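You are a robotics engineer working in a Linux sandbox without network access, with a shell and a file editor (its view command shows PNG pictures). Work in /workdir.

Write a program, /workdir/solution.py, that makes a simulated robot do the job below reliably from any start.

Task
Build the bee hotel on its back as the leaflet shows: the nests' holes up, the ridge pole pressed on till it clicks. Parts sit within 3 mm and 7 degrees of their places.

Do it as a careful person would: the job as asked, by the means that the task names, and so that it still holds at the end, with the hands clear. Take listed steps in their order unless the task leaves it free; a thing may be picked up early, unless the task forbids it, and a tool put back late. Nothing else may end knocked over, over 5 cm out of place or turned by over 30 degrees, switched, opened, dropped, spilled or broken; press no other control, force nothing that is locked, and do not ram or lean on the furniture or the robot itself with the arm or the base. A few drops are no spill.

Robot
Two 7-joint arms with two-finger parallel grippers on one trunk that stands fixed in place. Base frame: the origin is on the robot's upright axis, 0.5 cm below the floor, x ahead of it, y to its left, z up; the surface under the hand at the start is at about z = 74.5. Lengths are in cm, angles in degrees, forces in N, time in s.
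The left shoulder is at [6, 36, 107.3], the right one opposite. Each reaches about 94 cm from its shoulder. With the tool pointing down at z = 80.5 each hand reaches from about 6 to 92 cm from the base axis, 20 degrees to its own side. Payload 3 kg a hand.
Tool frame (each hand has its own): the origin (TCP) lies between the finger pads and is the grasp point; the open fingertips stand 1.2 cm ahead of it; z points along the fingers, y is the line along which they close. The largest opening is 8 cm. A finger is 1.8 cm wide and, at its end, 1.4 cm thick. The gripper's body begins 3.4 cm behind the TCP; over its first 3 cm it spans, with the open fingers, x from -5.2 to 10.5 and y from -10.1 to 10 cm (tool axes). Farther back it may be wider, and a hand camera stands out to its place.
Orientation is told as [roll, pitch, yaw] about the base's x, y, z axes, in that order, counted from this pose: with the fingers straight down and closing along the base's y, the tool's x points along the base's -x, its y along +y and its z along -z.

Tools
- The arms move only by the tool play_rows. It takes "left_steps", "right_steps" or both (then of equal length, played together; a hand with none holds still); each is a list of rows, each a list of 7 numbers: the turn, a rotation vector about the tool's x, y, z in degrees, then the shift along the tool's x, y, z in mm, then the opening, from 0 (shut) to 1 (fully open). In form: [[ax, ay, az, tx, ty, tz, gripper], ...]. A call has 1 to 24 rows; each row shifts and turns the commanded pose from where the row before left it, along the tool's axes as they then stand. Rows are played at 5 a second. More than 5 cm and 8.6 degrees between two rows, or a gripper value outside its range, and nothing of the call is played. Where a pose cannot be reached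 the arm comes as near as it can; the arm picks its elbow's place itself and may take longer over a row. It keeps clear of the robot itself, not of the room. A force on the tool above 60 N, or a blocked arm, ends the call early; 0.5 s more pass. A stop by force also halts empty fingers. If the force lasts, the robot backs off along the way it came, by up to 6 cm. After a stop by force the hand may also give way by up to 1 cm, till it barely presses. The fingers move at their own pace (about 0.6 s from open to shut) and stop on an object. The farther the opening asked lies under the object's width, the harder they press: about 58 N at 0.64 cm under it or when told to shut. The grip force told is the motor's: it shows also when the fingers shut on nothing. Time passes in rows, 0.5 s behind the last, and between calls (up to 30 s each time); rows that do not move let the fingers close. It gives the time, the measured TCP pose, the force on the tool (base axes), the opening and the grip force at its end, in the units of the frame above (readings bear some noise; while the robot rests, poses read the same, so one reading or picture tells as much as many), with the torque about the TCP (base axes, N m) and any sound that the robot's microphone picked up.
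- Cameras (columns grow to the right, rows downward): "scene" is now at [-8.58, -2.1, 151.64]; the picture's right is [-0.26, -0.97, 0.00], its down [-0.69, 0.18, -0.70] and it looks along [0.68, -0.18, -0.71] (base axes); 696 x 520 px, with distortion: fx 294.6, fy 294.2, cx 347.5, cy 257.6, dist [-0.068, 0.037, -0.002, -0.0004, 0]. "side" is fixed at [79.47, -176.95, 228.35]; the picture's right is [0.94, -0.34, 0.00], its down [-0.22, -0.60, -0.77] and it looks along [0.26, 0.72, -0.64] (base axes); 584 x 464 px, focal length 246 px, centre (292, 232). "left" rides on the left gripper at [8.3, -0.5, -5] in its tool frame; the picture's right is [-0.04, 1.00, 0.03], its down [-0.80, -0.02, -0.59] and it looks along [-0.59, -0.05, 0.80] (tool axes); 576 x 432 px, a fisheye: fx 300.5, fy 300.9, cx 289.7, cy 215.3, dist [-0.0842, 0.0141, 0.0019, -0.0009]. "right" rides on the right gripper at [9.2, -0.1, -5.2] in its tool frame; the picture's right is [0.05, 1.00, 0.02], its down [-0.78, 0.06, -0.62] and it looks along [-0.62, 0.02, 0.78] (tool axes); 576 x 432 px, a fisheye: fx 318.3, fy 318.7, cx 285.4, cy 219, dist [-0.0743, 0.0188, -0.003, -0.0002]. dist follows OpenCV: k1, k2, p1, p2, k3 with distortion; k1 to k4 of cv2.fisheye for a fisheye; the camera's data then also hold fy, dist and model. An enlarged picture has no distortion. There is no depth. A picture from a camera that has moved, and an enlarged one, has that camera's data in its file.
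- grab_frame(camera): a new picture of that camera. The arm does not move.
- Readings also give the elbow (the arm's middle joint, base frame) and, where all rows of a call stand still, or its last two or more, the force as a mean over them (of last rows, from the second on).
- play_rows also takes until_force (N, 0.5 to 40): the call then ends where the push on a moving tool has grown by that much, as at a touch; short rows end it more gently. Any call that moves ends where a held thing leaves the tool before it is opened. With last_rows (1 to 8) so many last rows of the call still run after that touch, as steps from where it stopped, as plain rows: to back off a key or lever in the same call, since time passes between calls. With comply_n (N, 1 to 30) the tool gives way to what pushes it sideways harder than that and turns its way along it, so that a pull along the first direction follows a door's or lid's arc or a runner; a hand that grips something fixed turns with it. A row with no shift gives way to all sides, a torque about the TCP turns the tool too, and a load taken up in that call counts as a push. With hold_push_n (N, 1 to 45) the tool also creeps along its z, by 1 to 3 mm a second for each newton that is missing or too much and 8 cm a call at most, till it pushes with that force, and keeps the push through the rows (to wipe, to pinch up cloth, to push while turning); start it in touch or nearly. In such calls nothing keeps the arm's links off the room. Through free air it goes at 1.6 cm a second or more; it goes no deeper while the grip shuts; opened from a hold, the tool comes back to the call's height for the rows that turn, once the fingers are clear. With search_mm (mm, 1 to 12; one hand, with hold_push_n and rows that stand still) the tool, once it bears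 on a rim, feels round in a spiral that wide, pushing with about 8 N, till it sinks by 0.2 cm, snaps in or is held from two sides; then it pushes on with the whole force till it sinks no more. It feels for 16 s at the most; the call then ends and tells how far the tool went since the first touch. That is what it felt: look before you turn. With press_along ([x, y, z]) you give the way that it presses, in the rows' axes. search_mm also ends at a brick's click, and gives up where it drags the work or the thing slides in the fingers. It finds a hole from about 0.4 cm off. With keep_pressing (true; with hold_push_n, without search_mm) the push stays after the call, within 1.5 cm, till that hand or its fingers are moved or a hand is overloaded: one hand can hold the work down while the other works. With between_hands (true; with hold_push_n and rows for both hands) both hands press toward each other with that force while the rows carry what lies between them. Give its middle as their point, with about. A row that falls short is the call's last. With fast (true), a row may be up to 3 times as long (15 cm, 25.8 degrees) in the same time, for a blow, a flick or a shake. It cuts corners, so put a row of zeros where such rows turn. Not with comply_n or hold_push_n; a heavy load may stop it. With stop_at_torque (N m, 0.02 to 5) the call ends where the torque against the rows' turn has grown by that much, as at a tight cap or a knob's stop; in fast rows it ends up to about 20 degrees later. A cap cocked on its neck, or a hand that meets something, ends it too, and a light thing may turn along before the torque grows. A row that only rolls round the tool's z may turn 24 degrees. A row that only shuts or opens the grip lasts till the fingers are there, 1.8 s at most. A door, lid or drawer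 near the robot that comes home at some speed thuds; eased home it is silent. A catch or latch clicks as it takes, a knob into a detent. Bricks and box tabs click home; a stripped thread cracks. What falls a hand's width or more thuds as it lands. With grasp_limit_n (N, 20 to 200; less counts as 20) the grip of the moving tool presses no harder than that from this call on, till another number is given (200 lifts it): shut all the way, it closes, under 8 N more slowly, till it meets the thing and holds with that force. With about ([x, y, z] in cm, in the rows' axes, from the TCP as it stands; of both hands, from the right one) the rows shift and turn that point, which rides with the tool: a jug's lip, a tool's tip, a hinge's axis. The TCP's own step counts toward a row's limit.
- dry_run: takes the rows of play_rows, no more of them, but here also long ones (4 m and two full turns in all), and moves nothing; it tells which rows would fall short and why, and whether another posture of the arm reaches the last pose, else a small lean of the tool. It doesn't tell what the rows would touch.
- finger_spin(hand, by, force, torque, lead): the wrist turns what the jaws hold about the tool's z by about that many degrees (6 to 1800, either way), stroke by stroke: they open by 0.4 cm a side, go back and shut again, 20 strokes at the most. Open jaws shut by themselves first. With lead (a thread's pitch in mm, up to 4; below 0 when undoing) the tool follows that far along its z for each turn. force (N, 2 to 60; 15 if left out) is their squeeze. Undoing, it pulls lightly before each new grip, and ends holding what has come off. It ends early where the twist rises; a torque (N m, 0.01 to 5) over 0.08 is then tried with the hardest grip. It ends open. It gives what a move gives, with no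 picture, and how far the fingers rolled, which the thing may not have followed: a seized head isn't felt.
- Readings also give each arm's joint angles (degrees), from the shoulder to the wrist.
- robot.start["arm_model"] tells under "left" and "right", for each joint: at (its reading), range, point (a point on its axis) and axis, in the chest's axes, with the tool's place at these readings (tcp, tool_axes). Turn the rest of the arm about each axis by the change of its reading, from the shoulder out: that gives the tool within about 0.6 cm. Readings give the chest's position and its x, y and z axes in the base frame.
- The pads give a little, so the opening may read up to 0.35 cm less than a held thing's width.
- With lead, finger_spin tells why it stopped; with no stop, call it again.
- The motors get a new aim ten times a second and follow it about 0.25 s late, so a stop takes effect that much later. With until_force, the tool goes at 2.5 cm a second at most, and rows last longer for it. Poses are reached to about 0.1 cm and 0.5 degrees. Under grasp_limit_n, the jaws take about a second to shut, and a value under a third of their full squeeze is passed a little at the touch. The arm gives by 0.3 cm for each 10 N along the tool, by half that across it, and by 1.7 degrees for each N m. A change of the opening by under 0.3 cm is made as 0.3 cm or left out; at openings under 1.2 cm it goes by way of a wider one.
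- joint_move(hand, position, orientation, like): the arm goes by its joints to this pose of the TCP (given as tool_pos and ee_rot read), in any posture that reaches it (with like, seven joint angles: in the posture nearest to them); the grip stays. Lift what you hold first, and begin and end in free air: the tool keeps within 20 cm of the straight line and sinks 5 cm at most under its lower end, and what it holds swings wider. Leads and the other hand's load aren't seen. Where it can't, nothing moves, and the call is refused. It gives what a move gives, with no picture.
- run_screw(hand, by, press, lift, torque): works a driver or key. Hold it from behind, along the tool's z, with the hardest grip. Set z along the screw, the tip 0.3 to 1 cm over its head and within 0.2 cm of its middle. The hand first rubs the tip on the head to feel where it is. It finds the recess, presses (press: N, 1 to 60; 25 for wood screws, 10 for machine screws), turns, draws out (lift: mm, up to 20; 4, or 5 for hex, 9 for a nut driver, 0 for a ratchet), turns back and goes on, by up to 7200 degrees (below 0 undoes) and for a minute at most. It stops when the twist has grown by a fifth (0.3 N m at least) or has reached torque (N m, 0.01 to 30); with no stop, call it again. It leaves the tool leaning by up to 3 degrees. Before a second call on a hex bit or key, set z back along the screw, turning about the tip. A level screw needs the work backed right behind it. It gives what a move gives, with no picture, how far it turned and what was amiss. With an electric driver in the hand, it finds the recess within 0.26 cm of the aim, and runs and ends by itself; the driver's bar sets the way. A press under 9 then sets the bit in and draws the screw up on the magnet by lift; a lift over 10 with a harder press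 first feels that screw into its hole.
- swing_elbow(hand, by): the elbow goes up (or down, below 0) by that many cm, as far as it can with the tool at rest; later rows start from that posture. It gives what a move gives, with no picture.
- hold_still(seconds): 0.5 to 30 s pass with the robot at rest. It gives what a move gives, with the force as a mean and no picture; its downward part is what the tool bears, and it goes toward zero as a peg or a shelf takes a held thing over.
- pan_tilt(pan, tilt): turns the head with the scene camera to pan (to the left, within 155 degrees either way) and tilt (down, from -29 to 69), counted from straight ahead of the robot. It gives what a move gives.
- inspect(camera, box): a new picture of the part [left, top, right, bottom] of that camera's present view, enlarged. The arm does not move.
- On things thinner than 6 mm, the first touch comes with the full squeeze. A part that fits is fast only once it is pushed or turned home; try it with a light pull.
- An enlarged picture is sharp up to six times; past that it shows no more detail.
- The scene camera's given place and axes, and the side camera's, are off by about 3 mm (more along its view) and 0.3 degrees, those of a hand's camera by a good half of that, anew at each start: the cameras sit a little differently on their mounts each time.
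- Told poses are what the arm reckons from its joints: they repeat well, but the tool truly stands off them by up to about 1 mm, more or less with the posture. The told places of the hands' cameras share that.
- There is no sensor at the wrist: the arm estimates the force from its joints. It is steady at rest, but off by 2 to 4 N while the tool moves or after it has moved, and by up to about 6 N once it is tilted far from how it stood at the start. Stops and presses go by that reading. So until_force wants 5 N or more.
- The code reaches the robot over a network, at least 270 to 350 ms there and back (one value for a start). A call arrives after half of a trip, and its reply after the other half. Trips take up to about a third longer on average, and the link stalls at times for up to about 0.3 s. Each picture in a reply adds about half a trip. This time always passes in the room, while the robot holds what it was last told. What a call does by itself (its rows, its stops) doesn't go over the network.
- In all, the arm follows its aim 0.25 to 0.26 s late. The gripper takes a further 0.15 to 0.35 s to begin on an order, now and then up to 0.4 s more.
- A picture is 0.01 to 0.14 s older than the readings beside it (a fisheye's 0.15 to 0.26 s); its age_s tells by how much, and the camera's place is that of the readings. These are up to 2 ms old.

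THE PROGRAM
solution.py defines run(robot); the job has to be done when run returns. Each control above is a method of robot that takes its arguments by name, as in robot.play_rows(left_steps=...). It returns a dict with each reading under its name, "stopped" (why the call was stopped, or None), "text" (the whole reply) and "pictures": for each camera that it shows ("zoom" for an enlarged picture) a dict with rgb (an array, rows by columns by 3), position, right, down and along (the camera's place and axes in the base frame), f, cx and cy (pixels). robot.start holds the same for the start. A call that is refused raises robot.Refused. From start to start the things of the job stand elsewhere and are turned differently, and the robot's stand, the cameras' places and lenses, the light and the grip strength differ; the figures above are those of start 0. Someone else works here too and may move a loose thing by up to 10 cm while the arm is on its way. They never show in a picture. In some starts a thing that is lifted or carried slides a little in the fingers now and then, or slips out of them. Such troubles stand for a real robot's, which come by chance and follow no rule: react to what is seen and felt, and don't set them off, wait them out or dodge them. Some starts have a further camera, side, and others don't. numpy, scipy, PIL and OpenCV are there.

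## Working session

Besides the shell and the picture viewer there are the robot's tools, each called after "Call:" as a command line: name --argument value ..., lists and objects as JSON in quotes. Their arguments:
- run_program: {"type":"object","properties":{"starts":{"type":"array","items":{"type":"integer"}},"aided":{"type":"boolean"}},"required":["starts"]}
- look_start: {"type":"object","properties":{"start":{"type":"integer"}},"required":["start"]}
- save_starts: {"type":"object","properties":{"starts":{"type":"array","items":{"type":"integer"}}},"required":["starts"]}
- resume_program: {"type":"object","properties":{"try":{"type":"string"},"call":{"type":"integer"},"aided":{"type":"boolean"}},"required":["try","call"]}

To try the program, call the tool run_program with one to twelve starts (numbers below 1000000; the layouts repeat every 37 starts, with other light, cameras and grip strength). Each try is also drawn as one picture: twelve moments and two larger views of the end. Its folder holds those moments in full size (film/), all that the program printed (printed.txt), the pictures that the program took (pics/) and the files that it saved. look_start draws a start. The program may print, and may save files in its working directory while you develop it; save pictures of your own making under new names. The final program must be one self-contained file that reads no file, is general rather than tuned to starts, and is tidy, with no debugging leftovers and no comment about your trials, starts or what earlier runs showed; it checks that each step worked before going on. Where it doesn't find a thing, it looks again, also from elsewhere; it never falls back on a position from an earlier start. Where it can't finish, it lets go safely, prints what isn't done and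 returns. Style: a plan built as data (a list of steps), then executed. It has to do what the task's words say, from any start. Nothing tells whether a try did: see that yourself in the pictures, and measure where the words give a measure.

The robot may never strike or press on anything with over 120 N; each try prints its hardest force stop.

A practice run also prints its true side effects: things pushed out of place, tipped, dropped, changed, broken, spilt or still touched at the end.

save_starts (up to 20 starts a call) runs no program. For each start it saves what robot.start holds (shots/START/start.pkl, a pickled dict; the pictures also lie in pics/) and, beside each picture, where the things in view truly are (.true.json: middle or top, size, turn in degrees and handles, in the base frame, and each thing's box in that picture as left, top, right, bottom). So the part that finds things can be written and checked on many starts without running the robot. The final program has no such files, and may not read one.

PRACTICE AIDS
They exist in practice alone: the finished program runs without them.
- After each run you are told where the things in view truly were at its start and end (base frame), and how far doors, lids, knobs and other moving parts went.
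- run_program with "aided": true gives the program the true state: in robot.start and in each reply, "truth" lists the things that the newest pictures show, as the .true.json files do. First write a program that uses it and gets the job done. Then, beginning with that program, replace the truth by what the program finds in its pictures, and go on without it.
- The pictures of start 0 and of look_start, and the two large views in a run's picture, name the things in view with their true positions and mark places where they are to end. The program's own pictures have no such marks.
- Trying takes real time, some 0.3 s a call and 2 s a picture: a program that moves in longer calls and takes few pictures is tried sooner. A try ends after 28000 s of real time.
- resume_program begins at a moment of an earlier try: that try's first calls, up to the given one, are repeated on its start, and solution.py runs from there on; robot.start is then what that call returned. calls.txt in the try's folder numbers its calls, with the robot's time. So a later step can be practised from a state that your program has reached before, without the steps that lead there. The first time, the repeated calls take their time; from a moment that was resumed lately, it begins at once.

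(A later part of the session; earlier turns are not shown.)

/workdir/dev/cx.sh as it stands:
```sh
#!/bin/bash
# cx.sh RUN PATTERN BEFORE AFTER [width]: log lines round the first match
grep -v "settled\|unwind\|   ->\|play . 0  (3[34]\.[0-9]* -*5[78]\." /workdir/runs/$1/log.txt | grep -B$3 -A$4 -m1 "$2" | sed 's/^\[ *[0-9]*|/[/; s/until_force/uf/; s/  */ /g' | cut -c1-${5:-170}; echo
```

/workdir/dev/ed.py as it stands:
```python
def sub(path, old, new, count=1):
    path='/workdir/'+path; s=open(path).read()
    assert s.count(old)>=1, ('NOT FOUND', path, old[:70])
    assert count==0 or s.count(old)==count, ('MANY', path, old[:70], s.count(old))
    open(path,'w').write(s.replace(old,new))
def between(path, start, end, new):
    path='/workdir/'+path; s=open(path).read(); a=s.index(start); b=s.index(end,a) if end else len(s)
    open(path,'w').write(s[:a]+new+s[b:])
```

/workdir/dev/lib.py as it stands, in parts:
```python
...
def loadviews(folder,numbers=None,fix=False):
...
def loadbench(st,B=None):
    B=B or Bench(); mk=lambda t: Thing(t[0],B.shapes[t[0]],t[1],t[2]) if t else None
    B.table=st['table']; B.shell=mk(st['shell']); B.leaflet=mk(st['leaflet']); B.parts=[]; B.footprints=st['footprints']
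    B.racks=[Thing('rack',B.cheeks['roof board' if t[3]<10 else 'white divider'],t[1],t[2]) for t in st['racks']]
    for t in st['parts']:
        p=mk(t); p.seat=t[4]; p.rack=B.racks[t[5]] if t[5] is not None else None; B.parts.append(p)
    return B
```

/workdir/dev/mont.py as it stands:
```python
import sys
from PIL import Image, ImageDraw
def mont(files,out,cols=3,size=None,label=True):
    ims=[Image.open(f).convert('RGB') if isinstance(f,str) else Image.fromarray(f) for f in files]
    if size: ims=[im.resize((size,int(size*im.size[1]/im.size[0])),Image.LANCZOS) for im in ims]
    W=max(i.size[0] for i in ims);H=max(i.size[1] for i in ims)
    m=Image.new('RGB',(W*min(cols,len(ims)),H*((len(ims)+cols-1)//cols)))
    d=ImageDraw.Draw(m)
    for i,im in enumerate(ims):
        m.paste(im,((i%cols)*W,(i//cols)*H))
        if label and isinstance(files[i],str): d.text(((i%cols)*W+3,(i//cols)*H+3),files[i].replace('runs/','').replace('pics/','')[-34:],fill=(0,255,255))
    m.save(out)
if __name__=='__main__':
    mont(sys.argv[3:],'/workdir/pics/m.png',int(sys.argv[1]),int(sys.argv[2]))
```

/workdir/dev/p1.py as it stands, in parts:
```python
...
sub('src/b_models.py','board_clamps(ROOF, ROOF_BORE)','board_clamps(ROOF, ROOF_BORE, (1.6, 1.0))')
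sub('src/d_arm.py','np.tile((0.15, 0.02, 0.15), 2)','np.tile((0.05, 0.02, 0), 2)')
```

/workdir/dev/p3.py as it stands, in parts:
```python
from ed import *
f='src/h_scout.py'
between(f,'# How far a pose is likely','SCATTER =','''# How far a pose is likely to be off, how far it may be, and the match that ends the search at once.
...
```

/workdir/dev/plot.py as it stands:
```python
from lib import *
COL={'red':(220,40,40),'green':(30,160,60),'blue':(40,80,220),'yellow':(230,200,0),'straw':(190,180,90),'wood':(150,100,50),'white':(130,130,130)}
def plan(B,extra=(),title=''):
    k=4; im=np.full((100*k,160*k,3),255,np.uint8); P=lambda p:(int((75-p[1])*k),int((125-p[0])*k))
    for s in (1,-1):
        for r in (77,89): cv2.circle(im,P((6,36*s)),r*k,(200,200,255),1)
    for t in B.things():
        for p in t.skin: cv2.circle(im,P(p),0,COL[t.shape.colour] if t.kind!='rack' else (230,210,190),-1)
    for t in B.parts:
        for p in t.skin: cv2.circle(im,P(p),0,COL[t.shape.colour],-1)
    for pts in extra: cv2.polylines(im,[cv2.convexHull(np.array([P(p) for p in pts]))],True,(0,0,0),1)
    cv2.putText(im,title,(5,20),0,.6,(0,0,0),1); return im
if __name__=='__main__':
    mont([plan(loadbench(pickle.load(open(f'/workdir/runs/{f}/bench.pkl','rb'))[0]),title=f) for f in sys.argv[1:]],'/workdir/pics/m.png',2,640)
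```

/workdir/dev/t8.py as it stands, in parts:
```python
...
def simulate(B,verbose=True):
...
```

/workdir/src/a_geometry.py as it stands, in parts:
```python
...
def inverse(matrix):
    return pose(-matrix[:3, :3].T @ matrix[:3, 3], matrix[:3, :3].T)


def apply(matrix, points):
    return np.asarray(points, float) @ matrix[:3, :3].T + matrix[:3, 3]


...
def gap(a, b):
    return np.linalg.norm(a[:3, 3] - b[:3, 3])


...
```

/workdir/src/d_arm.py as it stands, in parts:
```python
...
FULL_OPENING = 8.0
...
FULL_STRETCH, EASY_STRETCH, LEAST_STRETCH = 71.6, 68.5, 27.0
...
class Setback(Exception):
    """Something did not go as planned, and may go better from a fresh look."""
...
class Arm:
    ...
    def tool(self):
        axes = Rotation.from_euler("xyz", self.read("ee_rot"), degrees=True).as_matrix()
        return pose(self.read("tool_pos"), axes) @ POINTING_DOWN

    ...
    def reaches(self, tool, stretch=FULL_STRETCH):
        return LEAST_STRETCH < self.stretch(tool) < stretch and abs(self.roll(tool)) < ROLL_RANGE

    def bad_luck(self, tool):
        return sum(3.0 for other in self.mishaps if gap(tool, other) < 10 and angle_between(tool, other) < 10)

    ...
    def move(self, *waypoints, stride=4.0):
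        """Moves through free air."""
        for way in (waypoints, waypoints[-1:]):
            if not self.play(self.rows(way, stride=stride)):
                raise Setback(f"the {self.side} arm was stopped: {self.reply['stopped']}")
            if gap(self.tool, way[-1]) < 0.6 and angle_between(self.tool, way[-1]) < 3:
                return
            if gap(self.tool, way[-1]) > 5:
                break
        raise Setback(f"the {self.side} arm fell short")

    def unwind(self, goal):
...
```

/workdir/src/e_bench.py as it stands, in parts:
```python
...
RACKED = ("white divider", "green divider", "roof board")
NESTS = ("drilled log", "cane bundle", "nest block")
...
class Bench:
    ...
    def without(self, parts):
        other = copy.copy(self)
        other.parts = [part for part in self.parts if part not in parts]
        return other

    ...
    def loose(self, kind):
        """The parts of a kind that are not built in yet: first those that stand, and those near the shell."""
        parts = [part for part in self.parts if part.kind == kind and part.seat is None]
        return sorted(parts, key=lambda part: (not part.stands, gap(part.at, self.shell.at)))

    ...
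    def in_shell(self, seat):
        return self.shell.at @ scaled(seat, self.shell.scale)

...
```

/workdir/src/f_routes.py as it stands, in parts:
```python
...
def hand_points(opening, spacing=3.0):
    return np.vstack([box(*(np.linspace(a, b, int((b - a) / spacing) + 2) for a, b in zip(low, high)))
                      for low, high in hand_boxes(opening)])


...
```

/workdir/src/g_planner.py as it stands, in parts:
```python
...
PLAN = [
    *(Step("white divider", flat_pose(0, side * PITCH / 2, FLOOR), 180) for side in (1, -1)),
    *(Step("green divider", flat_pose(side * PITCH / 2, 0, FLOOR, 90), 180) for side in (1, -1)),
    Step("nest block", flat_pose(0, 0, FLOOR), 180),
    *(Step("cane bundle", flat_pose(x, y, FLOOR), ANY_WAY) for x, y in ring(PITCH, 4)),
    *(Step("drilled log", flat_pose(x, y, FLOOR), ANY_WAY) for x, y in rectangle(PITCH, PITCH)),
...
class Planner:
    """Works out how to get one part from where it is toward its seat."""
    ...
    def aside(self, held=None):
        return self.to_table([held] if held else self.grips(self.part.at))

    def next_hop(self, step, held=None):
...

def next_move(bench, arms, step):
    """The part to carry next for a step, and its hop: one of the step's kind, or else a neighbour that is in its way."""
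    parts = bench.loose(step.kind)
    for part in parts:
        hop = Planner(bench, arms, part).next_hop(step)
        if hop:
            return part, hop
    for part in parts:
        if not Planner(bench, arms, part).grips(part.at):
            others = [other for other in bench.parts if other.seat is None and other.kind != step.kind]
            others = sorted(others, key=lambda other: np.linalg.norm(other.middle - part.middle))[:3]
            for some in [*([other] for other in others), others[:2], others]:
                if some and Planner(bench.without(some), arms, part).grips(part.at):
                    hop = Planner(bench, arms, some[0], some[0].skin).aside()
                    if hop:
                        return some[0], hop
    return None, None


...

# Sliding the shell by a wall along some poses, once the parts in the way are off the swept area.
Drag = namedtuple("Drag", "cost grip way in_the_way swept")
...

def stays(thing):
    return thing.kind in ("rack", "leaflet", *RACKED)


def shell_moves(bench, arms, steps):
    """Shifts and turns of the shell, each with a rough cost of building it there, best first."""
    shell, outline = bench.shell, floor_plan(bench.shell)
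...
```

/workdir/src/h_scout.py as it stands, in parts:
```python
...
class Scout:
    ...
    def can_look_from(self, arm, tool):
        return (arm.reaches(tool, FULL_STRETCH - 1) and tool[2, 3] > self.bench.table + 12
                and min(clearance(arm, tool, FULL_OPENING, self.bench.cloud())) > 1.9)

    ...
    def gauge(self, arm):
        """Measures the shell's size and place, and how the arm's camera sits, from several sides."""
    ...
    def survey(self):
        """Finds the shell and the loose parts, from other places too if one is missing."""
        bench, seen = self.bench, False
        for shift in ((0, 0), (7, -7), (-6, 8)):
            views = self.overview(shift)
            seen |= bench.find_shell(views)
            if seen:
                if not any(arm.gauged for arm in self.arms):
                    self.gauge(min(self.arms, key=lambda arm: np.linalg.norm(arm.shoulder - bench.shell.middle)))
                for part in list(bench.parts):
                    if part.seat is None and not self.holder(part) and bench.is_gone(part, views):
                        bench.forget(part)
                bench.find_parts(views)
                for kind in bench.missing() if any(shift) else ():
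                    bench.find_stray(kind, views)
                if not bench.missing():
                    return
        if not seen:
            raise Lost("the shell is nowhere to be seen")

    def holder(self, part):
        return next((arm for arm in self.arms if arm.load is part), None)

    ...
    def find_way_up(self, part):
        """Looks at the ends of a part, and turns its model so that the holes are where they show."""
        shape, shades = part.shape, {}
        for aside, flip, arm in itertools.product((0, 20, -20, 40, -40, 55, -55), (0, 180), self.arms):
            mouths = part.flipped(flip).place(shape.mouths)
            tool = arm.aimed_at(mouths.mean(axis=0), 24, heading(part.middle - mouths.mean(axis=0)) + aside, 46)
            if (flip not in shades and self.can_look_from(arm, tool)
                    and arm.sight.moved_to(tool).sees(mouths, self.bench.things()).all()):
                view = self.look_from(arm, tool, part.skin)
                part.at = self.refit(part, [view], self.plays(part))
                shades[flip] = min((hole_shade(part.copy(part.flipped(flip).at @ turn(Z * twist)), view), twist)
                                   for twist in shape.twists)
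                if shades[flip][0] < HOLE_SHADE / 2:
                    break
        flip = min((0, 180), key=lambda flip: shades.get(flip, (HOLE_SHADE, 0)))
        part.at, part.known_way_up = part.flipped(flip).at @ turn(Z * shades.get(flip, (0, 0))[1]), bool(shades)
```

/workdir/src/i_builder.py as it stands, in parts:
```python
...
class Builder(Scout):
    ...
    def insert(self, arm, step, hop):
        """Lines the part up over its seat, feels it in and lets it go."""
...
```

```bash
cd /workdir && dev/cx.sh 027_start259 "slipped out" 12 70 200 | head -120
```

```text
[ 583] play r 12 {'uf': 12} (73.84 -31.38 82.02|yaw -36.2 tilt 0.1) F [-0.8 -1. -0.2] open 4.0 
[ 583] let go at (-4.91 -4.87 1.81|yaw 150.2 tilt 0.3) F [-0.8 -1. -0.2]
[ 584] play r 0 (73.83 -31.38 82.02|yaw -36.2 tilt 0.1) F [-0.8 -1. 0.3] open 4.68 
[ 587] refit hotel v78 [-0.02 0.01 -0.01] [ 0. -0. -0.1] [0.63 0.9 0.53] 344
[ 587] refit drilled log v78 [ 0.07 -0.01 -0.01] [-0. 0.1 -0.1] [0.82 0.95 0.69] 124
[ 587] proud -0.00
[ 587] STEP [10] drilled log
[ 587] hop [ 44.55 -28.7 77.69] ('seat', 'right', 'cost 0.5 short 0.35', 'pitch -0', '(4.80 -4.80 1.40|yaw 0.0 tilt 0.0)')
[ 591] refit drilled log v79 [ 0.14 0.03 -0.06] [-0. -0. -0.2] [0.85 1. 1. ] 148
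[ 596] play r 11 {'uf': 8.0} (44.67 -28.61 80.22|yaw 5.3 tilt 0.1) F [-1. -1. 2.1] open 5.36 
[ 598] play r 0 (44.69 -28.60 80.24|yaw 5.3 tilt 0.1) F [-1.9 -1.6 4.5] open 3.92 
[ 600] hop [ 44.7 -28.57 80.08] ('seat', 'right', 'cost 0.5 short 0.35', 'pitch 0', '(4.80 -4.80 1.40|yaw 0.0 tilt 0.0)')
[ 600] !! build v79 Lost the drilled log slipped out of the fingers
[ 600] !!! RECOVER Lost the drilled log slipped out of the fingers
[ 605] play r 0 (56.63 -25.67 89.86|yaw 26.8 tilt 0.3) F [-1.5 -0.9 0.3] open 3.38 
[ 649] survey done; missing {}
[ 649] STEP [10] drilled log
[ 666] refit drilled log v90 [0. 0.02 0.11] [ 0. -0. -0.2] [0.53 1. 1. ] 150
[ 685] !! find_way_up v90 Setback the left arm fell short
[ 685] !!! RECOVER Setback the left arm fell short
[ 686] play l 0 (34.50 -28.70 93.11|yaw 22.2 tilt 20.4) F [-1.6 0.6 -0.2] open 7.99 
[ 688] STEP [10] drilled log
[ 705] refit drilled log v91 [-0. 0.02 0.03] [ 0. -0. -0.1] [0.55 1. 1. ] 150
[ 724] !! find_way_up v91 Setback the left arm fell short
[ 724] !!! RECOVER Setback the left arm fell short
[ 725] play l 0 (34.97 -28.57 92.84|yaw 22.1 tilt 20.4) F [-2.3 0.6 -0.9] open 7.99 
[ 727] STEP [10] drilled log
[ 744] refit drilled log v92 [ 0.03 -0.01 0.04] [ 0. -0. 0.1] [0.55 1. 1. ] 149
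[ 762] !! find_way_up v92 Setback the left arm fell short
[ 762] !!! RECOVER Setback the left arm fell short
[ 763] play l 0 (34.44 -28.68 93.22|yaw 22.1 tilt 20.4) F [-3.2 1.4 -0.7] open 7.99 
[ 764] STEP [10] drilled log
[ 782] refit drilled log v93 [-0. 0.02 -0. ] [ 0. -0. -0.1] [0.57 1. 1. ] 150
[ 799] !! find_way_up v93 Setback the left arm fell short
[ 799] !!! RECOVER Setback the left arm fell short
[ 801] play l 0 (34.84 -28.69 93.28|yaw 22.3 tilt 20.6) F [-2.7 0.8 -1.1] open 7.99 
[ 802] STEP [10] drilled log
[ 819] refit drilled log v94 [0.01 0.01 0.01] [ 0. -0. -0.] [0.55 1. 1. ] 150
[ 837] !! find_way_up v94 Setback the left arm fell short
[ 837] !!! RECOVER Setback the left arm fell short
[ 838] play l 0 (34.62 -28.84 93.16|yaw 22.1 tilt 20.1) F [-1.5 1.4 0. ] open 7.99 
[ 839] STEP [10] drilled log
[ 857] refit drilled log v95 [-0.02 -0.02 -0.01] [ 0. -0. 0.1] [0.57 1. 1. ] 150
[ 874] !! find_way_up v95 Setback the left arm fell short
[ 874] !!! RECOVER Setback the left arm fell short
[ 876] play l 0 (34.76 -28.73 93.52|yaw 22.3 tilt 20.2) F [-1.4 -0.2 -0.4] open 7.99 
[ 877] STEP [10] drilled log
[ 895] refit drilled log v96 [ 0.02 0. -0. ] [ 0. -0. -0.] [0.57 1. 1. ] 150
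[ 912] !! find_way_up v96 Setback the left arm fell short
[ 921] END
```

```bash
cd /workdir && ls runs | tail -12; ls runs/027_start288 | head -20; grep -n "drag\|aside\|STEP\|!!" runs/027_start288/log.txt | head -40; cat dev/t34.py; cat dev/t10.py
```

```text
026_start258
027_start259
027_start260
027_start261
027_start264
027_start265
027_start266
027_start269
027_start270
027_start273
027_start288
L
bench.pkl
calls.txt
film
film.png
log.txt
pics
printed.txt
solution.py
v000.pkl
v001.pkl
v002.pkl
v003.pkl
v004.pkl
v005.pkl
v006.pkl
v007.pkl
v008.pkl
v009.pkl
v010.pkl
v011.pkl
9:[ 560|  90] drag ('(70.10 14.74 73.88|yaw -65.8 tilt 0.0)', '(62.10 0.74 73.88|yaw -20.8 tilt 0.0)', 'left', ['drilled log', 'drilled log', 'drilled log', 'cane bundle'])
10:[ 560|  90]   aside drilled log [69.31  0.87 77.09]
23:[ 613| 161]   aside drilled log [54.73 -0.45 77.08]
33:[ 639| 186]   aside drilled log [63.08 -3.78 77.08]
43:[ 672| 220]   aside cane bundle [57.05  9.51 77.09]
65:[ 774| 344] STEP [0] white divider
89:[ 831| 396] STEP [1] white divider
113:[ 893| 445] STEP [2] green divider
137:[ 956| 499] STEP [3] green divider
161:[1019| 553] STEP [4] nest block
163:[1019| 553] !! build v69 Lost no nest block is to be had
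164:[1019| 553] !!! RECOVER Lost no nest block is to be had
168:[1069| 605] STEP [4] nest block
170:[1069| 605] !! build v79 Lost no nest block is to be had
171:[1069| 605] !!! RECOVER Lost no nest block is to be had
178:[1114| 654] STEP [4] nest block
180:[1115| 654] !! build v89 Lost no nest block is to be had
181:[1115| 654] !!! RECOVER Lost no nest block is to be had
185:[1157| 700] STEP [4] nest block
187:[1158| 700] !! build v99 Lost no nest block is to be had
188:[1158| 700] !!! RECOVER Lost no nest block is to be had
198:[1203| 752] STEP [4] nest block
200:[1204| 752] !! build v109 Lost no nest block is to be had
201:[1204| 752] !!! RECOVER Lost no nest block is to be had
205:[1245| 798] STEP [4] nest block
207:[1245| 798] !! build v119 Lost no nest block is to be had
208:[1245| 798] !!! RECOVER Lost no nest block is to be had
218:[1290| 848] STEP [4] nest block
220:[1291| 848] !! build v129 Lost no nest block is to be had
221:[1291| 848] !!! RECOVER Lost no nest block is to be had
225:[1332| 894] STEP [4] nest block
227:[1332| 894] !! build v139 Lost no nest block is to be had
# why has a loose part no grips?  t34.py RUN VIEW KIND
from lib import *
from plot import plan
vs,arms=loadviews('/workdir/runs/'+sys.argv[1],[int(sys.argv[2])]); B=loadbench(vs[0].d['state']); arms=list(arms.values())
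p=B.loose(sys.argv[3])[0]; p.known_way_up=True; P=Planner(B,arms,p); rows=[]
for c,hold,cl in holds(p.shape,p.resting,p.scale):
    for a in arms:
        T=p.at@inverse(hold)
        if a.stretch(T)<FULL_STRETCH+1 and abs(a.roll(T))<150:
            f,b=clearance(a,T,min(8,cl.width*p.scale+PICK_GAP),P.cloud); r=P.room(swung(p,Grip(0,a,hold,cl)))
            rows.append((-min(FULL_STRETCH-a.stretch(T),f*3-.1,b-.3,r-.4),'%s c%.0f tips%s ask%s pitch %.0f stretch %.1f f %.2f b %.2f room %.2f'%(a.side[0],cl.cost,np.array(cl.tips),cl.askew[2],np.degrees(np.arcsin(T[2,0])),a.stretch(T),f,b,r)))
for r in sorted(rows)[:14]: print(r[1])
step=[s for s in PLAN if s.kind==p.kind][0]; h=P.next_hop(step); print(h and (h.to,h.cost,desc(h.goal)))
mont([plan(B,[p.copy(h.goal).skin] if h and h.to!='seat' else [])],'/workdir/pics/m.png',1,700)
from lib import *
from t8 import simulate
from plot import plan
ims=[]
for f in sys.argv[1:]:
    st,fx=pickle.load(open(f'/workdir/runs/{f}/bench.pkl','rb')); B=loadbench(st); arms=[OffArm('left'),OffArm('right')]
    B.footprints=np.vstack([B.footprints,B.shell.place(B.shell.shape.corners)[:,:2]])
    t0=time.time(); d=plan_drag(B,arms,PLAN); t1=time.time()-t0
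    ims.append(plan(B,[B.shell.copy(d.way[-1]).skin] if d else [],f))
    msg=''
    if d:
        msg='%s %.0f %s %s'%((d.way[-1]-B.shell.at)[:2,3],turn_between(B.shell.at,d.way[-1])[2],d.grip.arm.side,[p.kind[:4] for p in d.in_the_way])
        for p in d.in_the_way:
            P=Planner(B,arms,p,d.swept); h=P.to_table(P.grips(p.at),cheapest)
            if h: p.at=h.goal
            else: msg+=' STUCK'
        B.shift_shell(d.way[-1])
    print(f,'%.0fs'%t1,msg,'|',simulate(B,False),flush=True)
mont(ims,'/workdir/pics/m.png',3,500)
```

```bash
cd /workdir/dev && python t34.py 027_start288 69 "nest block"; cat t8.py; cat plot.py
```

```text
r c5 tips[0.  0.  4.6] ask20.0 pitch -41 stretch 71.0 f 0.00 b 0.68 room 2.19
r c5 tips[0.  0.  4.6] ask20.0 pitch 41 stretch 71.0 f 0.00 b 0.68 room 2.19
r c0 tips[0.  0.  4.6] ask0.0 pitch -41 stretch 71.1 f 0.00 b 0.00 room 1.64
r c0 tips[0.  0.  4.6] ask0.0 pitch 41 stretch 71.1 f 0.00 b 0.00 room 1.64
r c5 tips[0.  0.  4.6] ask20.0 pitch -33 stretch 71.9 f 0.00 b 0.99 room 2.19
r c5 tips[0.  0.  4.6] ask20.0 pitch 33 stretch 71.9 f 0.00 b 0.99 room 2.19
r c0 tips[0.  0.  4.6] ask0.0 pitch -33 stretch 72.0 f 0.00 b 0.22 room 1.64
r c0 tips[0.  0.  4.6] ask0.0 pitch 33 stretch 72.0 f 0.00 b 0.60 room 1.64
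r c5 tips[0.  0.  4.6] ask-20.0 pitch -41 stretch 72.2 f 0.39 b 0.00 room 1.51
r c5 tips[0.  0.  4.6] ask-20.0 pitch 41 stretch 72.2 f 0.39 b 0.00 room 1.51
None
from lib import *
def simulate(B,verbose=True):
    arms=[OffArm('left'),OffArm('right')]; out=[]
    for p in B.parts: p.known_way_up=True
    for step in PLAN:
        held=None
        for n in range(6):
            t0=time.time()
            if held: hop=Planner(B,arms,part).next_hop(step,held)
            else: part,hop=next_move(B,arms,step)
            if not hop: out.append(step.kind+':FAIL(%s)'%[len(Planner(B,arms,p).grips(p.at)) for p in B.loose(step.kind)]); break
            a=hop.grip.arm; tl=part.at@inverse(hop.grip.hold)
            if verbose: print('%-14s'%part.kind,part.middle,hop.to,a.side,'cost %.1f short %.2f pitch %.0f'%(hop.cost,hop.short,np.degrees(np.arcsin(tl[2,0]))),hop.grip.clamp.askew,desc(hop.goal),'%.1fs'%(time.time()-t0))
            if hop.cost>2.5 or hop.to!='seat': out.append('%s%s%.0f%s'%(part.kind[:2],a.side[0].upper() if hop.to=='seat' else '>'+hop.to[0],hop.cost,'~'*int(hop.grip.clamp.cost>=ROUGH)))
            if hop.to=='seat': part.seat=hop.goal; B.shift_shell(B.shell.at); break
            part.at=hop.goal; held=hop.next and hop.next._replace(cost=0)
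    return ' '.join(out)
if __name__=='__main__':
  for f in sys.argv[1:]:
    st,fx=pickle.load(open(f'/workdir/runs/{f}/bench.pkl','rb')); print(f,simulate(loadbench(st),len(sys.argv)==2))
from lib import *
COL={'red':(220,40,40),'green':(30,160,60),'blue':(40,80,220),'yellow':(230,200,0),'straw':(190,180,90),'wood':(150,100,50),'white':(130,130,130)}
def plan(B,extra=(),title=''):
    k=4; im=np.full((100*k,160*k,3),255,np.uint8); P=lambda p:(int((75-p[1])*k),int((125-p[0])*k))
    for s in (1,-1):
        for r in (77,89): cv2.circle(im,P((6,36*s)),r*k,(200,200,255),1)
    for t in B.things():
        for p in t.skin: cv2.circle(im,P(p),0,COL[t.shape.colour] if t.kind!='rack' else (230,210,190),-1)
    for t in B.parts:
        for p in t.skin: cv2.circle(im,P(p),0,COL[t.shape.colour],-1)
    for pts in extra: cv2.polylines(im,[cv2.convexHull(np.array([P(p) for p in pts]))],True,(0,0,0),1)
    cv2.putText(im,title,(5,20),0,.6,(0,0,0),1); return im
if __name__=='__main__':
    mont([plan(loadbench(pickle.load(open(f'/workdir/runs/{f}/bench.pkl','rb'))[0]),title=f) for f in sys.argv[1:]],'/workdir/pics/m.png',2,640)
```

View /workdir/pics/m.png

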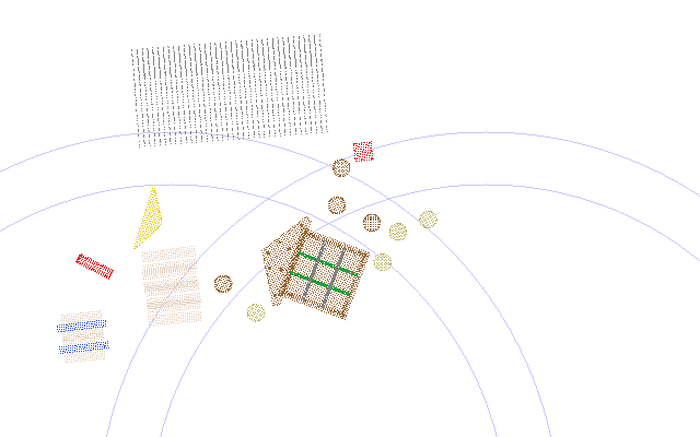

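```bash
cd /workdir && python --version && cp -r src /tmp/src_027 && cat > /tmp/e1.py <<'EOF'
import sys; sys.path.insert(0,'/workdir/dev')
from ed import *
between('/workdir/src/g_planner.py','def next_move(bench, arms, step):','# Sliding the shell by a wall','''def clearing(bench, arms, part, staying=()):
    """The parts to take up in turn, each with its grip, so as to get at this one last; none if that cannot be done."""

    def grips(gone):
        return {(grip.arm, grip.hold.tobytes()): grip for grip in Planner(bench.without(gone), arms, part).grips(part.at)}

    possible = grips([])
    if possible or len(staying) > 1:
        return {part: grip for grip in list(possible.values())[:1]}
    near = [other for other in bench.parts if other.seat is None and other not in (part, *staying) and gap(other.at, part.at) < 30]
    beside, options = {other: grips(set(near) - {other}) for other in near}, {}
    for key, grip in grips(near).items():
        options.setdefault(tuple(other for other in near if key not in beside[other]), grip)
    for others in sorted(options, key=lambda others: sum(1 + 2 * stays(other) for other in others))[:4]:
        turns = {}
        for other in others:
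            turns.update({} if other in turns else clearing(bench.without(turns), arms, other, (part, *staying)))
        if turns.keys() >= set(others):
            return {**turns, part: options[others]}
    return {}


def next_move(bench, arms, step):
    """The part to carry next for a step, and its hop: one of the step's kind, or else a neighbour that is in its way."""
    parts = bench.loose(step.kind)
    for part in parts:
        hop = Planner(bench, arms, part).next_hop(step)
        if hop:
            return part, hop
    for part in parts:
        turns = clearing(bench, arms, part)
        if len(turns) > 1:
            first = next(iter(turns))
            hands = np.vstack([apply(other.at @ inverse(grip.hold), hand_points(FULL_OPENING)) for other, grip in turns.items()])
            hop = Planner(bench, arms, first, hands[hands[:, 2] < bench.table + 10] * (1, 1, 0)).aside()
            if hop:
                return first, hop
    return None, None


def rehearse(bench, arms, steps):
    """What these steps would cost on an imagined bench; a nest is taken to be easy once it is gripped."""
    cost = 0.0
    for step in steps:
        part = None
        if step.kind in NESTS:
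            part = next((part for part in bench.loose(step.kind) if clearing(bench, arms, part)), None)
            cost += 0 if part else 100
        for _ in range(0 if step.kind in NESTS else 5):
            part, hop = next_move(bench, arms, step)
            if hop and hop.to == "hand":
                cost += hop.grip.cost + 1
                part.at = hop.goal
                hop = Planner(bench, arms, part).next_hop(step, hop.next)
            if not hop or hop.to == "seat":
                cost += hop.cost if hop else 100
                break
            cost += hop.grip.cost + 1
            part.at = hop.goal
        for part in [part] if part and part.kind == step.kind else bench.loose(step.kind)[:1]:
            part.seat, part.at = step.seat, bench.in_shell(step.seat)
    return cost


''')
sub('/workdir/src/g_planner.py','''def stays(thing):
    return thing.kind in ("rack", "leaflet", *RACKED)


''','')
sub('/workdir/src/g_planner.py','''def clearing(bench''','''def stays(thing):
    """Whether a thing is better left where it is till its turn comes, or for good."""
    return thing.kind in ("rack", "leaflet", *RACKED)


def clearing(bench''')
EOF
cat dev/ed.py; python /tmp/e1.py; grep -n "Sliding the shell" -B4 -A3 src/g_planner.py; dev/build.sh dev/hooks.py; cat dev/lib.py | head -60
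```

```text
Python 3.13.15
def sub(path, old, new, count=1):
    path='/workdir/'+path; s=open(path).read()
    assert s.count(old)>=1, ('NOT FOUND', path, old[:70])
    assert count==0 or s.count(old)==count, ('MANY', path, old[:70], s.count(old))
    open(path,'w').write(s.replace(old,new))
def between(path, start, end, new):
    path='/workdir/'+path; s=open(path).read(); a=s.index(start); b=s.index(end,a) if end else len(s)
    open(path,'w').write(s[:a]+new+s[b:])
219-            part.seat, part.at = step.seat, bench.in_shell(step.seat)
220-    return cost
221-
222-
223:# Sliding the shell by a wall along some poses, once the parts in the way are off the swept area.
224-Drag = namedtuple("Drag", "cost grip way in_the_way swept")
225-
226-
2183 solution.py
import glob,json,sys,time,os,pickle,types
sys.path.insert(0,'/workdir/dev')
from mont import mont
for _f in sorted(glob.glob('/workdir/src/[a-y]_*.py')): exec(compile(open(_f).read(),_f,'exec'))
np.set_printoptions(precision=2,suppress=True,linewidth=160)
class FakeArm:
    def __init__(s): s.lens_fix=np.eye(4)
class NoHand:
    def hides(s,e,p): return np.zeros(len(p),bool)
def oldview(png,arm):
    c=json.load(open(png[:-4]+'.json')); c['rgb']=cv2.imread(png)[...,::-1].copy()
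    told=pose(c['position'],np.column_stack([c[k] for k in ('right','down','along')]))
    told[:3,:3]=Rotation.from_matrix(told[:3,:3]).as_matrix()
    v=View(c,arm,told@pose((0,0,-60)),8.); v.name=png; return v
def truth(s):
    seen={}
    for f in glob.glob(f'/workdir/shots/{s%37}/pics/*.true.json'):
        for t in json.load(open(f))['things']: seen[(t['name'],tuple(t['centre']))]=t
    return list(seen.values())
def nearest(view,px,n,w):
    o,c=view.crossings(px,n,w); i=np.arange(len(px)),(c*np.exp(-(o/w)**2)).argmax(1); return o[i],c[i]
def draw(view,things,others=(),k=1,crop=False,gamma=.7):
    im=(255*(np.asarray(view.picture['rgb'])/255.)**gamma).astype('uint8')
    im=cv2.resize(im,None,fx=k,fy=k,interpolation=cv2.INTER_CUBIC); al=[]
    for t in things:
        p,px,n,_,_=view.edges(t,[o for o in [*things,*others] if o is not t])
        if not len(p): continue
        off,cl=nearest(view,px,n,3)
        for q,o,c in zip(px,off,cl):
            cv2.circle(im,tuple(np.round(((q+.5)*k-.5)*16).astype(int).tolist()),22,(0,255,255) if abs(o)<1.2 and c>.4 else (255,0,255),-1,cv2.LINE_AA,4)
        al.append(px)
    if crop and al:
        a=np.vstack(al)*k; c=(a.min(0)+a.max(0))/2; r=np.ptp(a,axis=0).max()/2+12*k
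        im=cv2.getRectSubPix(im,(int(2*r),int(2*r)),tuple(map(float,c)))
    return im
def desc(T): return '(%.2f %.2f %.2f | yaw %.1f tilt %.1f)'%(*T[:3,3],heading(T[:3,0]),np.degrees(np.arccos(np.clip(T[2,2],-1,1))))

class OffArm(Arm):
    def __init__(s,side):
        s.side=side; s.sign=1 if side=='left' else -1; s.shoulder=np.array([6,36*s.sign,107.3]); s.lens_fix=np.eye(4); s.asked=8.; s.load=None; s.mishaps=[]
def loadviews(folder,numbers=None,fix=False):
    arms={h:OffArm(h) for h in ('left','right')}; out=[]
    fs=sorted(glob.glob(folder+'/**/v[0-9][0-9][0-9].pkl',recursive=True))
    for f in fs:
        n=int(f[-7:-4])
        if numbers is not None and n not in numbers and n>1: continue
        d=pickle.load(open(f,'rb')); d['picture']['rgb']=cv2.imdecode(d['picture']['rgb'],1); a=arms[d['side']]
        v=View(d['picture'],a,d['tool'],d['opening']); v.number=n; v.tag=d['tag']; v.d=d
        if not hasattr(a,'sight'): a.sight=v
        if fix: a.lens_fix=d['lens_fix']
        if numbers is None or n in numbers: out.append(v)
    return out,arms

def loadbench(st,B=None):
    B=B or Bench(); mk=lambda t: Thing(t[0],B.shapes[t[0]],t[1],t[2]) if t else None
    B.table=st['table']; B.shell=mk(st['shell']); B.leaflet=mk(st['leaflet']); B.parts=[]; B.footprints=st['footprints']
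    B.racks=[Thing('rack',B.cheeks['roof board' if t[3]<10 else 'white divider'],t[1],t[2]) for t in st['racks']]
    for t in st['parts']:
        p=mk(t); p.seat=t[4]; p.rack=B.racks[t[5]] if t[5] is not None else None; B.parts.append(p)
    return BTraceback (most recent call last):
  File "/tmp/e1.py", line 3, in <module>
    between('/workdir/src/g_planner.py','def next_move(bench, arms, step):','# Sliding the shell by a wall','''def clearing(bench, arms, part, staying=()):
    ~~~~~~~^^^^^^^^^^^^^^^^^^^^^^^^^^^^^^^^^^^^^^^^^^^^^^^^^^^^^^^^^^^^^^^^^^^^^^^^^^^^^^^^^^^^^^^^^^^^^^^^^^^^^^^^^^^^^^^^^^^^^^^^^^^^^^^^^^^^^^^^^^^^^^^^
        """The parts to take up in turn, each with its grip, so as to get at this one last; none if that cannot be done."""
        ^^^^^^^^^^^^^^^^^^^^^^^^^^^^^^^^^^^^^^^^^^^^^^^^^^^^^^^^^^^^^^^^^^^^^^^^^^^^^^^^^^^^^^^^^^^^^^^^^^^^^^^^^^^^^^^^^^^
    ...<61 lines>...
    
    
    ''')
    ^^^^
  File "/workdir/dev/ed.py", line 7, in between
    path='/workdir/'+path; s=open(path).read(); a=s.index(start); b=s.index(end,a) if end else len(s)
                             ~~~~^^^^^^
FileNotFoundError: [Errno 2] No such file or directory: '/workdir//workdir/src/g_planner.py'
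```

```bash
cd /workdir && sed -i "s#'/workdir/src/#'src/#g" /tmp/e1.py && python /tmp/e1.py && cat > dev/t45.py <<'EOF'
# simulate the rest of the plan from a view's state: t45.py RUN VIEW STEP
from lib import *
from plot import plan
import t8
vs,arms=loadviews('/workdir/runs/'+sys.argv[1],[int(sys.argv[2])]); B=loadbench(vs[0].d['state'])
t8.PLAN=PLAN[int(sys.argv[3]):]
print(t8.simulate(B))
EOF
cd dev && time python t45.py 027_start288 69 4
```

```text
drilled log    [78.03 -2.02 77.5 ] table left cost 6.6 short 0.00 pitch 18 [0. 0. 0.] (70.00 22.00 73.93 | yaw 60.0 tilt 0.0) 1.2s
drilled log    [86.57 -3.04 77.09] table right cost 14.4 short 0.00 pitch 33 [0. 0. 0.] (60.00 18.00 73.93 | yaw 180.0 tilt 0.0) 0.6s
nest block     [90.29 -8.03 77.09] table right cost 14.8 short 0.00 pitch 41 [0. 0. 0.] (80.00 -2.00 73.93 | yaw 100.0 tilt 0.0) 0.1s
nest block     [80.   -2.   77.13] seat right cost 2.8 short 0.70 pitch 18 [0. 0. 0.] (0.00 0.00 1.40 | yaw 0.0 tilt 0.0) 0.1s
cane bundle    [ 64.96 -12.41  77.08] seat right cost 0.5 short 0.35 pitch 0 [0. 0. 0.] (4.80 0.00 1.40 | yaw 0.0 tilt 0.0) 0.4s
cane bundle    [53.42 16.52 77.08] seat left cost 0.5 short 0.35 pitch -0 [0. 0. 0.] (0.00 4.80 1.40 | yaw 0.0 tilt 0.0) 0.4s
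cane bundle    [ 71.95 -15.99  77.49] seat right cost 0.5 short 0.35 pitch -0 [0. 0. 0.] (-4.80 0.00 1.40 | yaw 0.0 tilt 0.0) 0.2s
cane bundle    [ 74.75 -22.86  77.08] seat right cost 0.5 short 0.35 pitch -0 [0. 0. 0.] (-0.00 -4.80 1.40 | yaw 0.0 tilt 0.0) 0.2s
drilled log    [ 74.02 -10.    77.53] seat right cost 0.5 short 0.35 pitch -0 [0. 0. 0.] (-4.80 -4.80 1.40 | yaw 0.0 tilt 0.0) 0.2s
drilled log    [60.   18.   77.13] seat right cost 0.5 short 0.35 pitch 0 [0. 0. 0.] (4.80 -4.80 1.40 | yaw 180.0 tilt 0.0) 0.5s
drilled log    [70.   22.   77.13] seat left cost 0.5 short 0.35 pitch 0 [0. 0. 0.] (4.80 4.80 1.40 | yaw 0.0 tilt 0.0) 0.2s
drilled log    [60.03 23.96 77.07] seat left cost 0.5 short 0.35 pitch -0 [0. 0. 0.] (-4.80 4.80 1.40 | yaw 0.0 tilt 0.0) 0.3s
gable block    [74.48 40.27 76.11] seat left cost 5.0 short 1.75 pitch -0 [0. 0. 0.] (0.00 10.23 1.40 | yaw 0.0 tilt 0.0) 0.7s
roof board     [50.41 56.34 78.43] seat left cost 0.0 short 0.00 pitch 0 [0. 0. 0.] (5.84 10.46 1.40 | yaw 148.0 tilt 0.0) 0.1s
roof board     [45.47 55.77 78.43] seat left cost 0.0 short 0.00 pitch -0 [0. 0. 0.] (-5.84 10.46 1.40 | yaw -148.0 tilt 0.0) 0.1s
ridge pole     [64.08 53.43 75.  ] hand left cost 1.7 short 0.00 pitch -0 [0. 0. 0.] (54.00 0.00 96.93 | yaw -90.0 tilt 0.0) 2.5s
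ridge pole     [ 54.     0.   101.08] seat right cost 0.8 short 0.00 pitch 12 [0. 0. 0.] (0.00 13.74 1.40 | yaw 0.0 tilt 0.0) 0.1s
dr>t7 dr>t14 ne>t15 neR3 gaL5 ri>h2
real	0m8.847s
user	0m8.938s
sys	0m0.087s
```

```bash
cd /workdir && sed -n 9,64p runs/027_start288/log.txt | cut -c1-200
```

```text
[ 560|  90] drag ('(70.10 14.74 73.88|yaw -65.8 tilt 0.0)', '(62.10 0.74 73.88|yaw -20.8 tilt 0.0)', 'left', ['drilled log', 'drilled log', 'drilled log', 'cane bundle'])
[ 560|  90]   aside drilled log [69.31  0.87 77.09]
[ 584| 129]   unwind left [-147.1   66.5  130.9  140.8  -43.8   94.     4.4]
[ 588| 136]     play l 0  (34.03 58.01 112.89|yaw -0.1 tilt 0.2) F [-0.7 -0.7 -0.3] open 8.0  
[ 588| 136]    -> [-36.4 -36.8  -1.4 144.7  -1.   71.8 -37.4]
[ 593| 141]   refit drilled log v24 [ 0.03 -0.49  0.37] [-0.   0.  -4.9] [0.66 1.   1.  ] 149
[ 596| 146]     play r 11 {'until_force': 8.0} (69.34 0.36 80.02|yaw 106.2 tilt 0.0) F [-3.7 -0.7  0.9] open 5.29  
[ 596| 146]     settled [0.02 0.   0.04] [ 0.   0.  -0.3]
[ 597| 147]     play r 0  (69.35 0.37 80.03|yaw 106.2 tilt 0.0) F [-3.7 -0.6  1. ] open 3.84  
[ 606| 152]   refit drilled log v25 [-0.04  0.04 -0.1 ] [-0.  -0.1 -0. ] [0.73 1.   1.  ] 144
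[ 608| 155]     settled [ 0.    0.02 -0.05] [0.1 0.  0.1]
[ 610| 157]     play r 9 {'until_force': 6} (74.06 -10.03 80.03|yaw 104.9 tilt 0.1) F [-0.2 -1.4  0.9] open 3.84 TOUCH 
[ 610| 157]   let go at (24.16 -6.58 0.45|yaw 65.7 tilt 0.1) F [-0.2 -1.4  0.9]
[ 612| 159]     play r 0  (74.06 -10.03 80.04|yaw 104.9 tilt 0.1) F [-0.2 -1.5  1.2] open 5.34  
[ 613| 161]   aside drilled log [54.73 -0.45 77.08]
[ 617| 164]   refit drilled log v26 [ 0.19 -0.29  0.44] [ 0.   0.  -0.1] [0.64 1.   1.  ] 148
[ 620| 169]     play r 11 {'until_force': 8.0} (54.94 -0.68 80.03|yaw 120.7 tilt 0.1) F [-2.5 -0.7  1.6] open 5.34  
[ 620| 169]     settled [-0.04 -0.05  0.09] [0.1 0.  0.1]
[ 622| 171]     play r 0  (54.94 -0.68 80.04|yaw 120.7 tilt 0.1) F [-2.5 -0.9  1.7] open 3.82  
[ 631| 177]   refit drilled log v27 [-0.03  0.04 -0.05] [-0.1 -0.  -0.1] [0.72 0.99 0.99] 144
[ 633| 179]     settled [ 0.   -0.07  0.03] [-0.1  0.2 -0.3]
[ 636| 182]     play r 9 {'until_force': 6} (78.08 -2.01 80.05|yaw 125.2 tilt 0.1) F [-1.8 -1.5  4.2] open 3.82 TOUCH 
[ 636| 182]   let go at (18.54 0.34 0.42|yaw 86.1 tilt 0.2) F [-1.8 -1.5  4.2]
[ 638| 184]     play r 0  (78.08 -2.02 80.05|yaw 125.2 tilt 0.4) F [-1.7 -0.3  3.5] open 5.31  
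[ 639| 186]   aside drilled log [63.08 -3.78 77.08]
[ 649| 197]   refit drilled log v28 [ 0.11 -0.39  0.01] [-0.  -0.   1.3] [0.57 0.98 1.  ] 148
[ 651| 202]     play l 12 {'until_force': 8.0} (63.22 -4.23 79.72|yaw -61.8 tilt 0.2) F [-1.6 -3.1  0.2] open 5.29  
[ 651| 202]     settled [-0.07 -0.   -0.04] [0.2 0.1 0.2]
[ 654| 204]     play l 0  (63.23 -4.24 79.70|yaw -61.8 tilt 0.2) F [-2.8 -3.5 -0.5] open 3.82  
[ 664| 211]   refit drilled log v29 [-0.02 -0.01  0.02] [-0.3 -0.4  1.9] [0.79 1.   0.98] 146
[ 666| 213]     settled [ 0.01  0.03 -0.01] [ 0.1 -0.1 -0.1]
[ 669| 216]     play l 9 {'until_force': 6} (60.02 24.00 79.69|yaw -53.0 tilt 0.4) F [-3.2 -1.9  2.8] open 3.82  
[ 669| 216]   let go at (-12.54 -5.40 -0.01|yaw 85.8 tilt 0.2) F [-3.2 -1.9  2.8]
[ 670| 218]     play l 0  (60.02 24.03 79.60|yaw -53.0 tilt 0.7) F [-2.5 -0.3 -0.7] open 5.31  
[ 672| 220]   aside cane bundle [57.05  9.51 77.09]
[ 680| 230]   refit cane bundle v30 [ 0.13 -0.32  0.14] [-0.   0.1 -1. ] [0.66 1.   1.  ] 190
[ 683| 235]     play r 11 {'until_force': 8.0} (57.24 9.19 79.81|yaw 19.6 tilt 0.3) F [-1.6 -1.8  1.1] open 5.31  
[ 683| 235]     settled [-0.05 -0.02  0.01] [ 0.1  0.2 -0.2]
[ 684| 236]     play r 0  (57.24 9.19 79.81|yaw 19.6 tilt 0.3) F [-1.4 -1.9  1.2] open 3.86  
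[ 692| 243]   refit cane bundle v31 [ 0.13  0.01 -0.27] [0.  0.  0.4] [0.92 1.   0.98] 204
[ 694| 245]     settled [-0.03  0.03 -0.02] [ 0.1 -0.2 -0.1]
[ 697| 247]     play r 9 {'until_force': 6} (72.08 -15.96 79.82|yaw 25.5 tilt 0.4) F [-0.7 -1.   0.8] open 3.86 TOUCH 
[ 697| 247]   let go at (28.75 -10.92 0.41|yaw 105.9 tilt 0.4) F [-0.7 -1.   0.8]
[ 698| 249]     play r 0  (72.09 -15.96 79.82|yaw 25.5 tilt 0.4) F [-0.5 -1.6  0.1] open 5.36  
[ 708| 263]   refit shell v32 [ 0.02  0.03 -0.02] [ 0. -0. -0.] [0.86 0.95 0.87] 348
[ 711| 268]     play l 12 {'until_force': 8.0} (73.18 8.01 78.88|yaw -155.9 tilt 0.1) F [-0.5 -2.  -0.5] open 2.62  
[ 711| 268]     settled [ 0.02 -0.08 -0.01] [ 0.  -0.1  0.1]
[ 713| 269]     play l 0  (73.18 7.99 78.88|yaw -155.8 tilt 0.1) F [-0.7 -2.7 -0.7] open 1.2  
[ 721| 276]     play l 18 {'until_force': 25} (69.15 -1.90 78.80|yaw -110.9 tilt 0.1) F [-2.4 -0.6  0. ] open 1.2  
[ 721| 276]   let go at (0.00 0.00 0.00|yaw -0.0 tilt 0.0) F [-2.4 -0.6  0. ]
[ 723| 278]     play l 0  (69.15 -1.92 78.88|yaw -110.9 tilt 0.1) F [-1.  -0.5 -0.3] open 2.69  
[ 726| 281]   refit hotel v33 [0.06 0.19 0.03] [ 0.  -0.  -0.2] [0.79 0.99 0.94] 378
[ 761| 327]   unwind right [-146.6   66.   131.   140.1  -43.7   94.2    4. ]
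[ 765| 334]     play r 0  (33.98 -58.02 112.90|yaw 0.0 tilt 0.2) F [-1.   0.   2.3] open 7.96  
[ 765| 334]    -> [-36.8 -36.8  -1.2 144.7  -0.6  72.  -37.6]
[ 774| 344] gauge right (62.24 0.95 73.93|yaw -21.1 tilt 0.0) 0.9996 [0.01 0.   0.52] [ 0.  -0.2  0.3]
```

```bash
cd /workdir && cat > /tmp/e2.py <<'EOF'
import sys; sys.path.insert(0,'/workdir/dev')
from ed import *
sub('src/d_arm.py','''                break
        raise Setback(f"the {self.side} arm fell short")''','''                break
        self.mishaps.append(waypoints[-1])
        raise Setback(f"the {self.side} arm fell short")''')
sub('src/h_scout.py','''        return (arm.reaches(tool, FULL_STRETCH - 1) and tool[2, 3] > self.bench.table + 12
''','''        return (arm.reaches(tool, FULL_STRETCH - 1) and not arm.bad_luck(tool) and tool[2, 3] > self.bench.table + 12
''')
sub('src/h_scout.py','''(0, 180), self.arms):
            mouths''','''(0, 180), self.nearest_first(part)):
            mouths''')
sub('src/h_scout.py','''self.gauge(min(self.arms, key=lambda arm: np.linalg.norm(arm.shoulder - bench.shell.middle)))''','''self.gauge(self.nearest_first(bench.shell)[0])''')
sub('src/h_scout.py','''    def holder(self, part):''','''    def nearest_first(self, thing):
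        return sorted(self.arms, key=lambda arm: np.linalg.norm(arm.shoulder - thing.middle))

    def holder(self, part):''')
EOF
python /tmp/e2.py; cat dev/mkresume.py | head -40; grep -c "fell short" runs/0[12]*/log.txt | grep -v ":0"
```

```text
# mkresume.py RUN VIEW STEP NSTEPS: builds solution.py that goes on from the bench as known at that view; prints the call number
import sys,pickle,base64,glob,subprocess,re
run,n,k,cnt=sys.argv[1],int(sys.argv[2]),int(sys.argv[3]),int(sys.argv[4]); fix={}
for i in range(n,-1,-1):
    d=pickle.load(open(f'/workdir/runs/{run}/v{i:03d}.pkl','rb')); fix.setdefault(d['side'],d['lens_fix'])
    if i==n: st=d['state']
    if len(fix)==2: break
open('/workdir/dev/x_resume.py','w').write(f'''
import base64 as _b
def _prepare(self):
    st,fix=_pk.loads(_b.b64decode({base64.b64encode(pickle.dumps((st,fix)))!r})); B=self.bench
    mk=lambda t: Thing(t[0],B.shapes[t[0]],t[1],t[2]) if t else None
    B.table=st['table']; B.shell=mk(st['shell']); B.leaflet=mk(st['leaflet']); B.parts=[]; B.footprints=st['footprints']
    B.racks=[Thing('rack',B.cheeks['roof board' if t[3]<10 else 'white divider'],t[1],t[2]) for t in st['racks']]
    for t in st['parts']:
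        p=mk(t); p.seat=t[4]; p.rack=B.racks[t[5]] if t[5] is not None else None; B.parts.append(p)
    for a in self.arms: a.lens_fix=fix[a.side]; a.gauged=True; a.asked=a.opening
Builder.prepare=_prepare
PLAN=PLAN[{k}:{k+cnt}]
''')
subprocess.run(['/workdir/dev/build.sh','dev/hooks.py','dev/x_resume.py',*sys.argv[5:]])
looks=[l for l in open(f'/workdir/runs/{run}/calls.txt') if 'grab_frame' in l or 'inspect' in l]
print('call',looks[n].strip())
runs/013_start78/log.txt:17
runs/013_start88/log.txt:17
runs/014_start131/log.txt:15
runs/017_start158/log.txt:12
runs/019_start148/log.txt:16
runs/020_start195/log.txt:15
runs/025_start251/log.txt:15
runs/027_start259/log.txt:13
```

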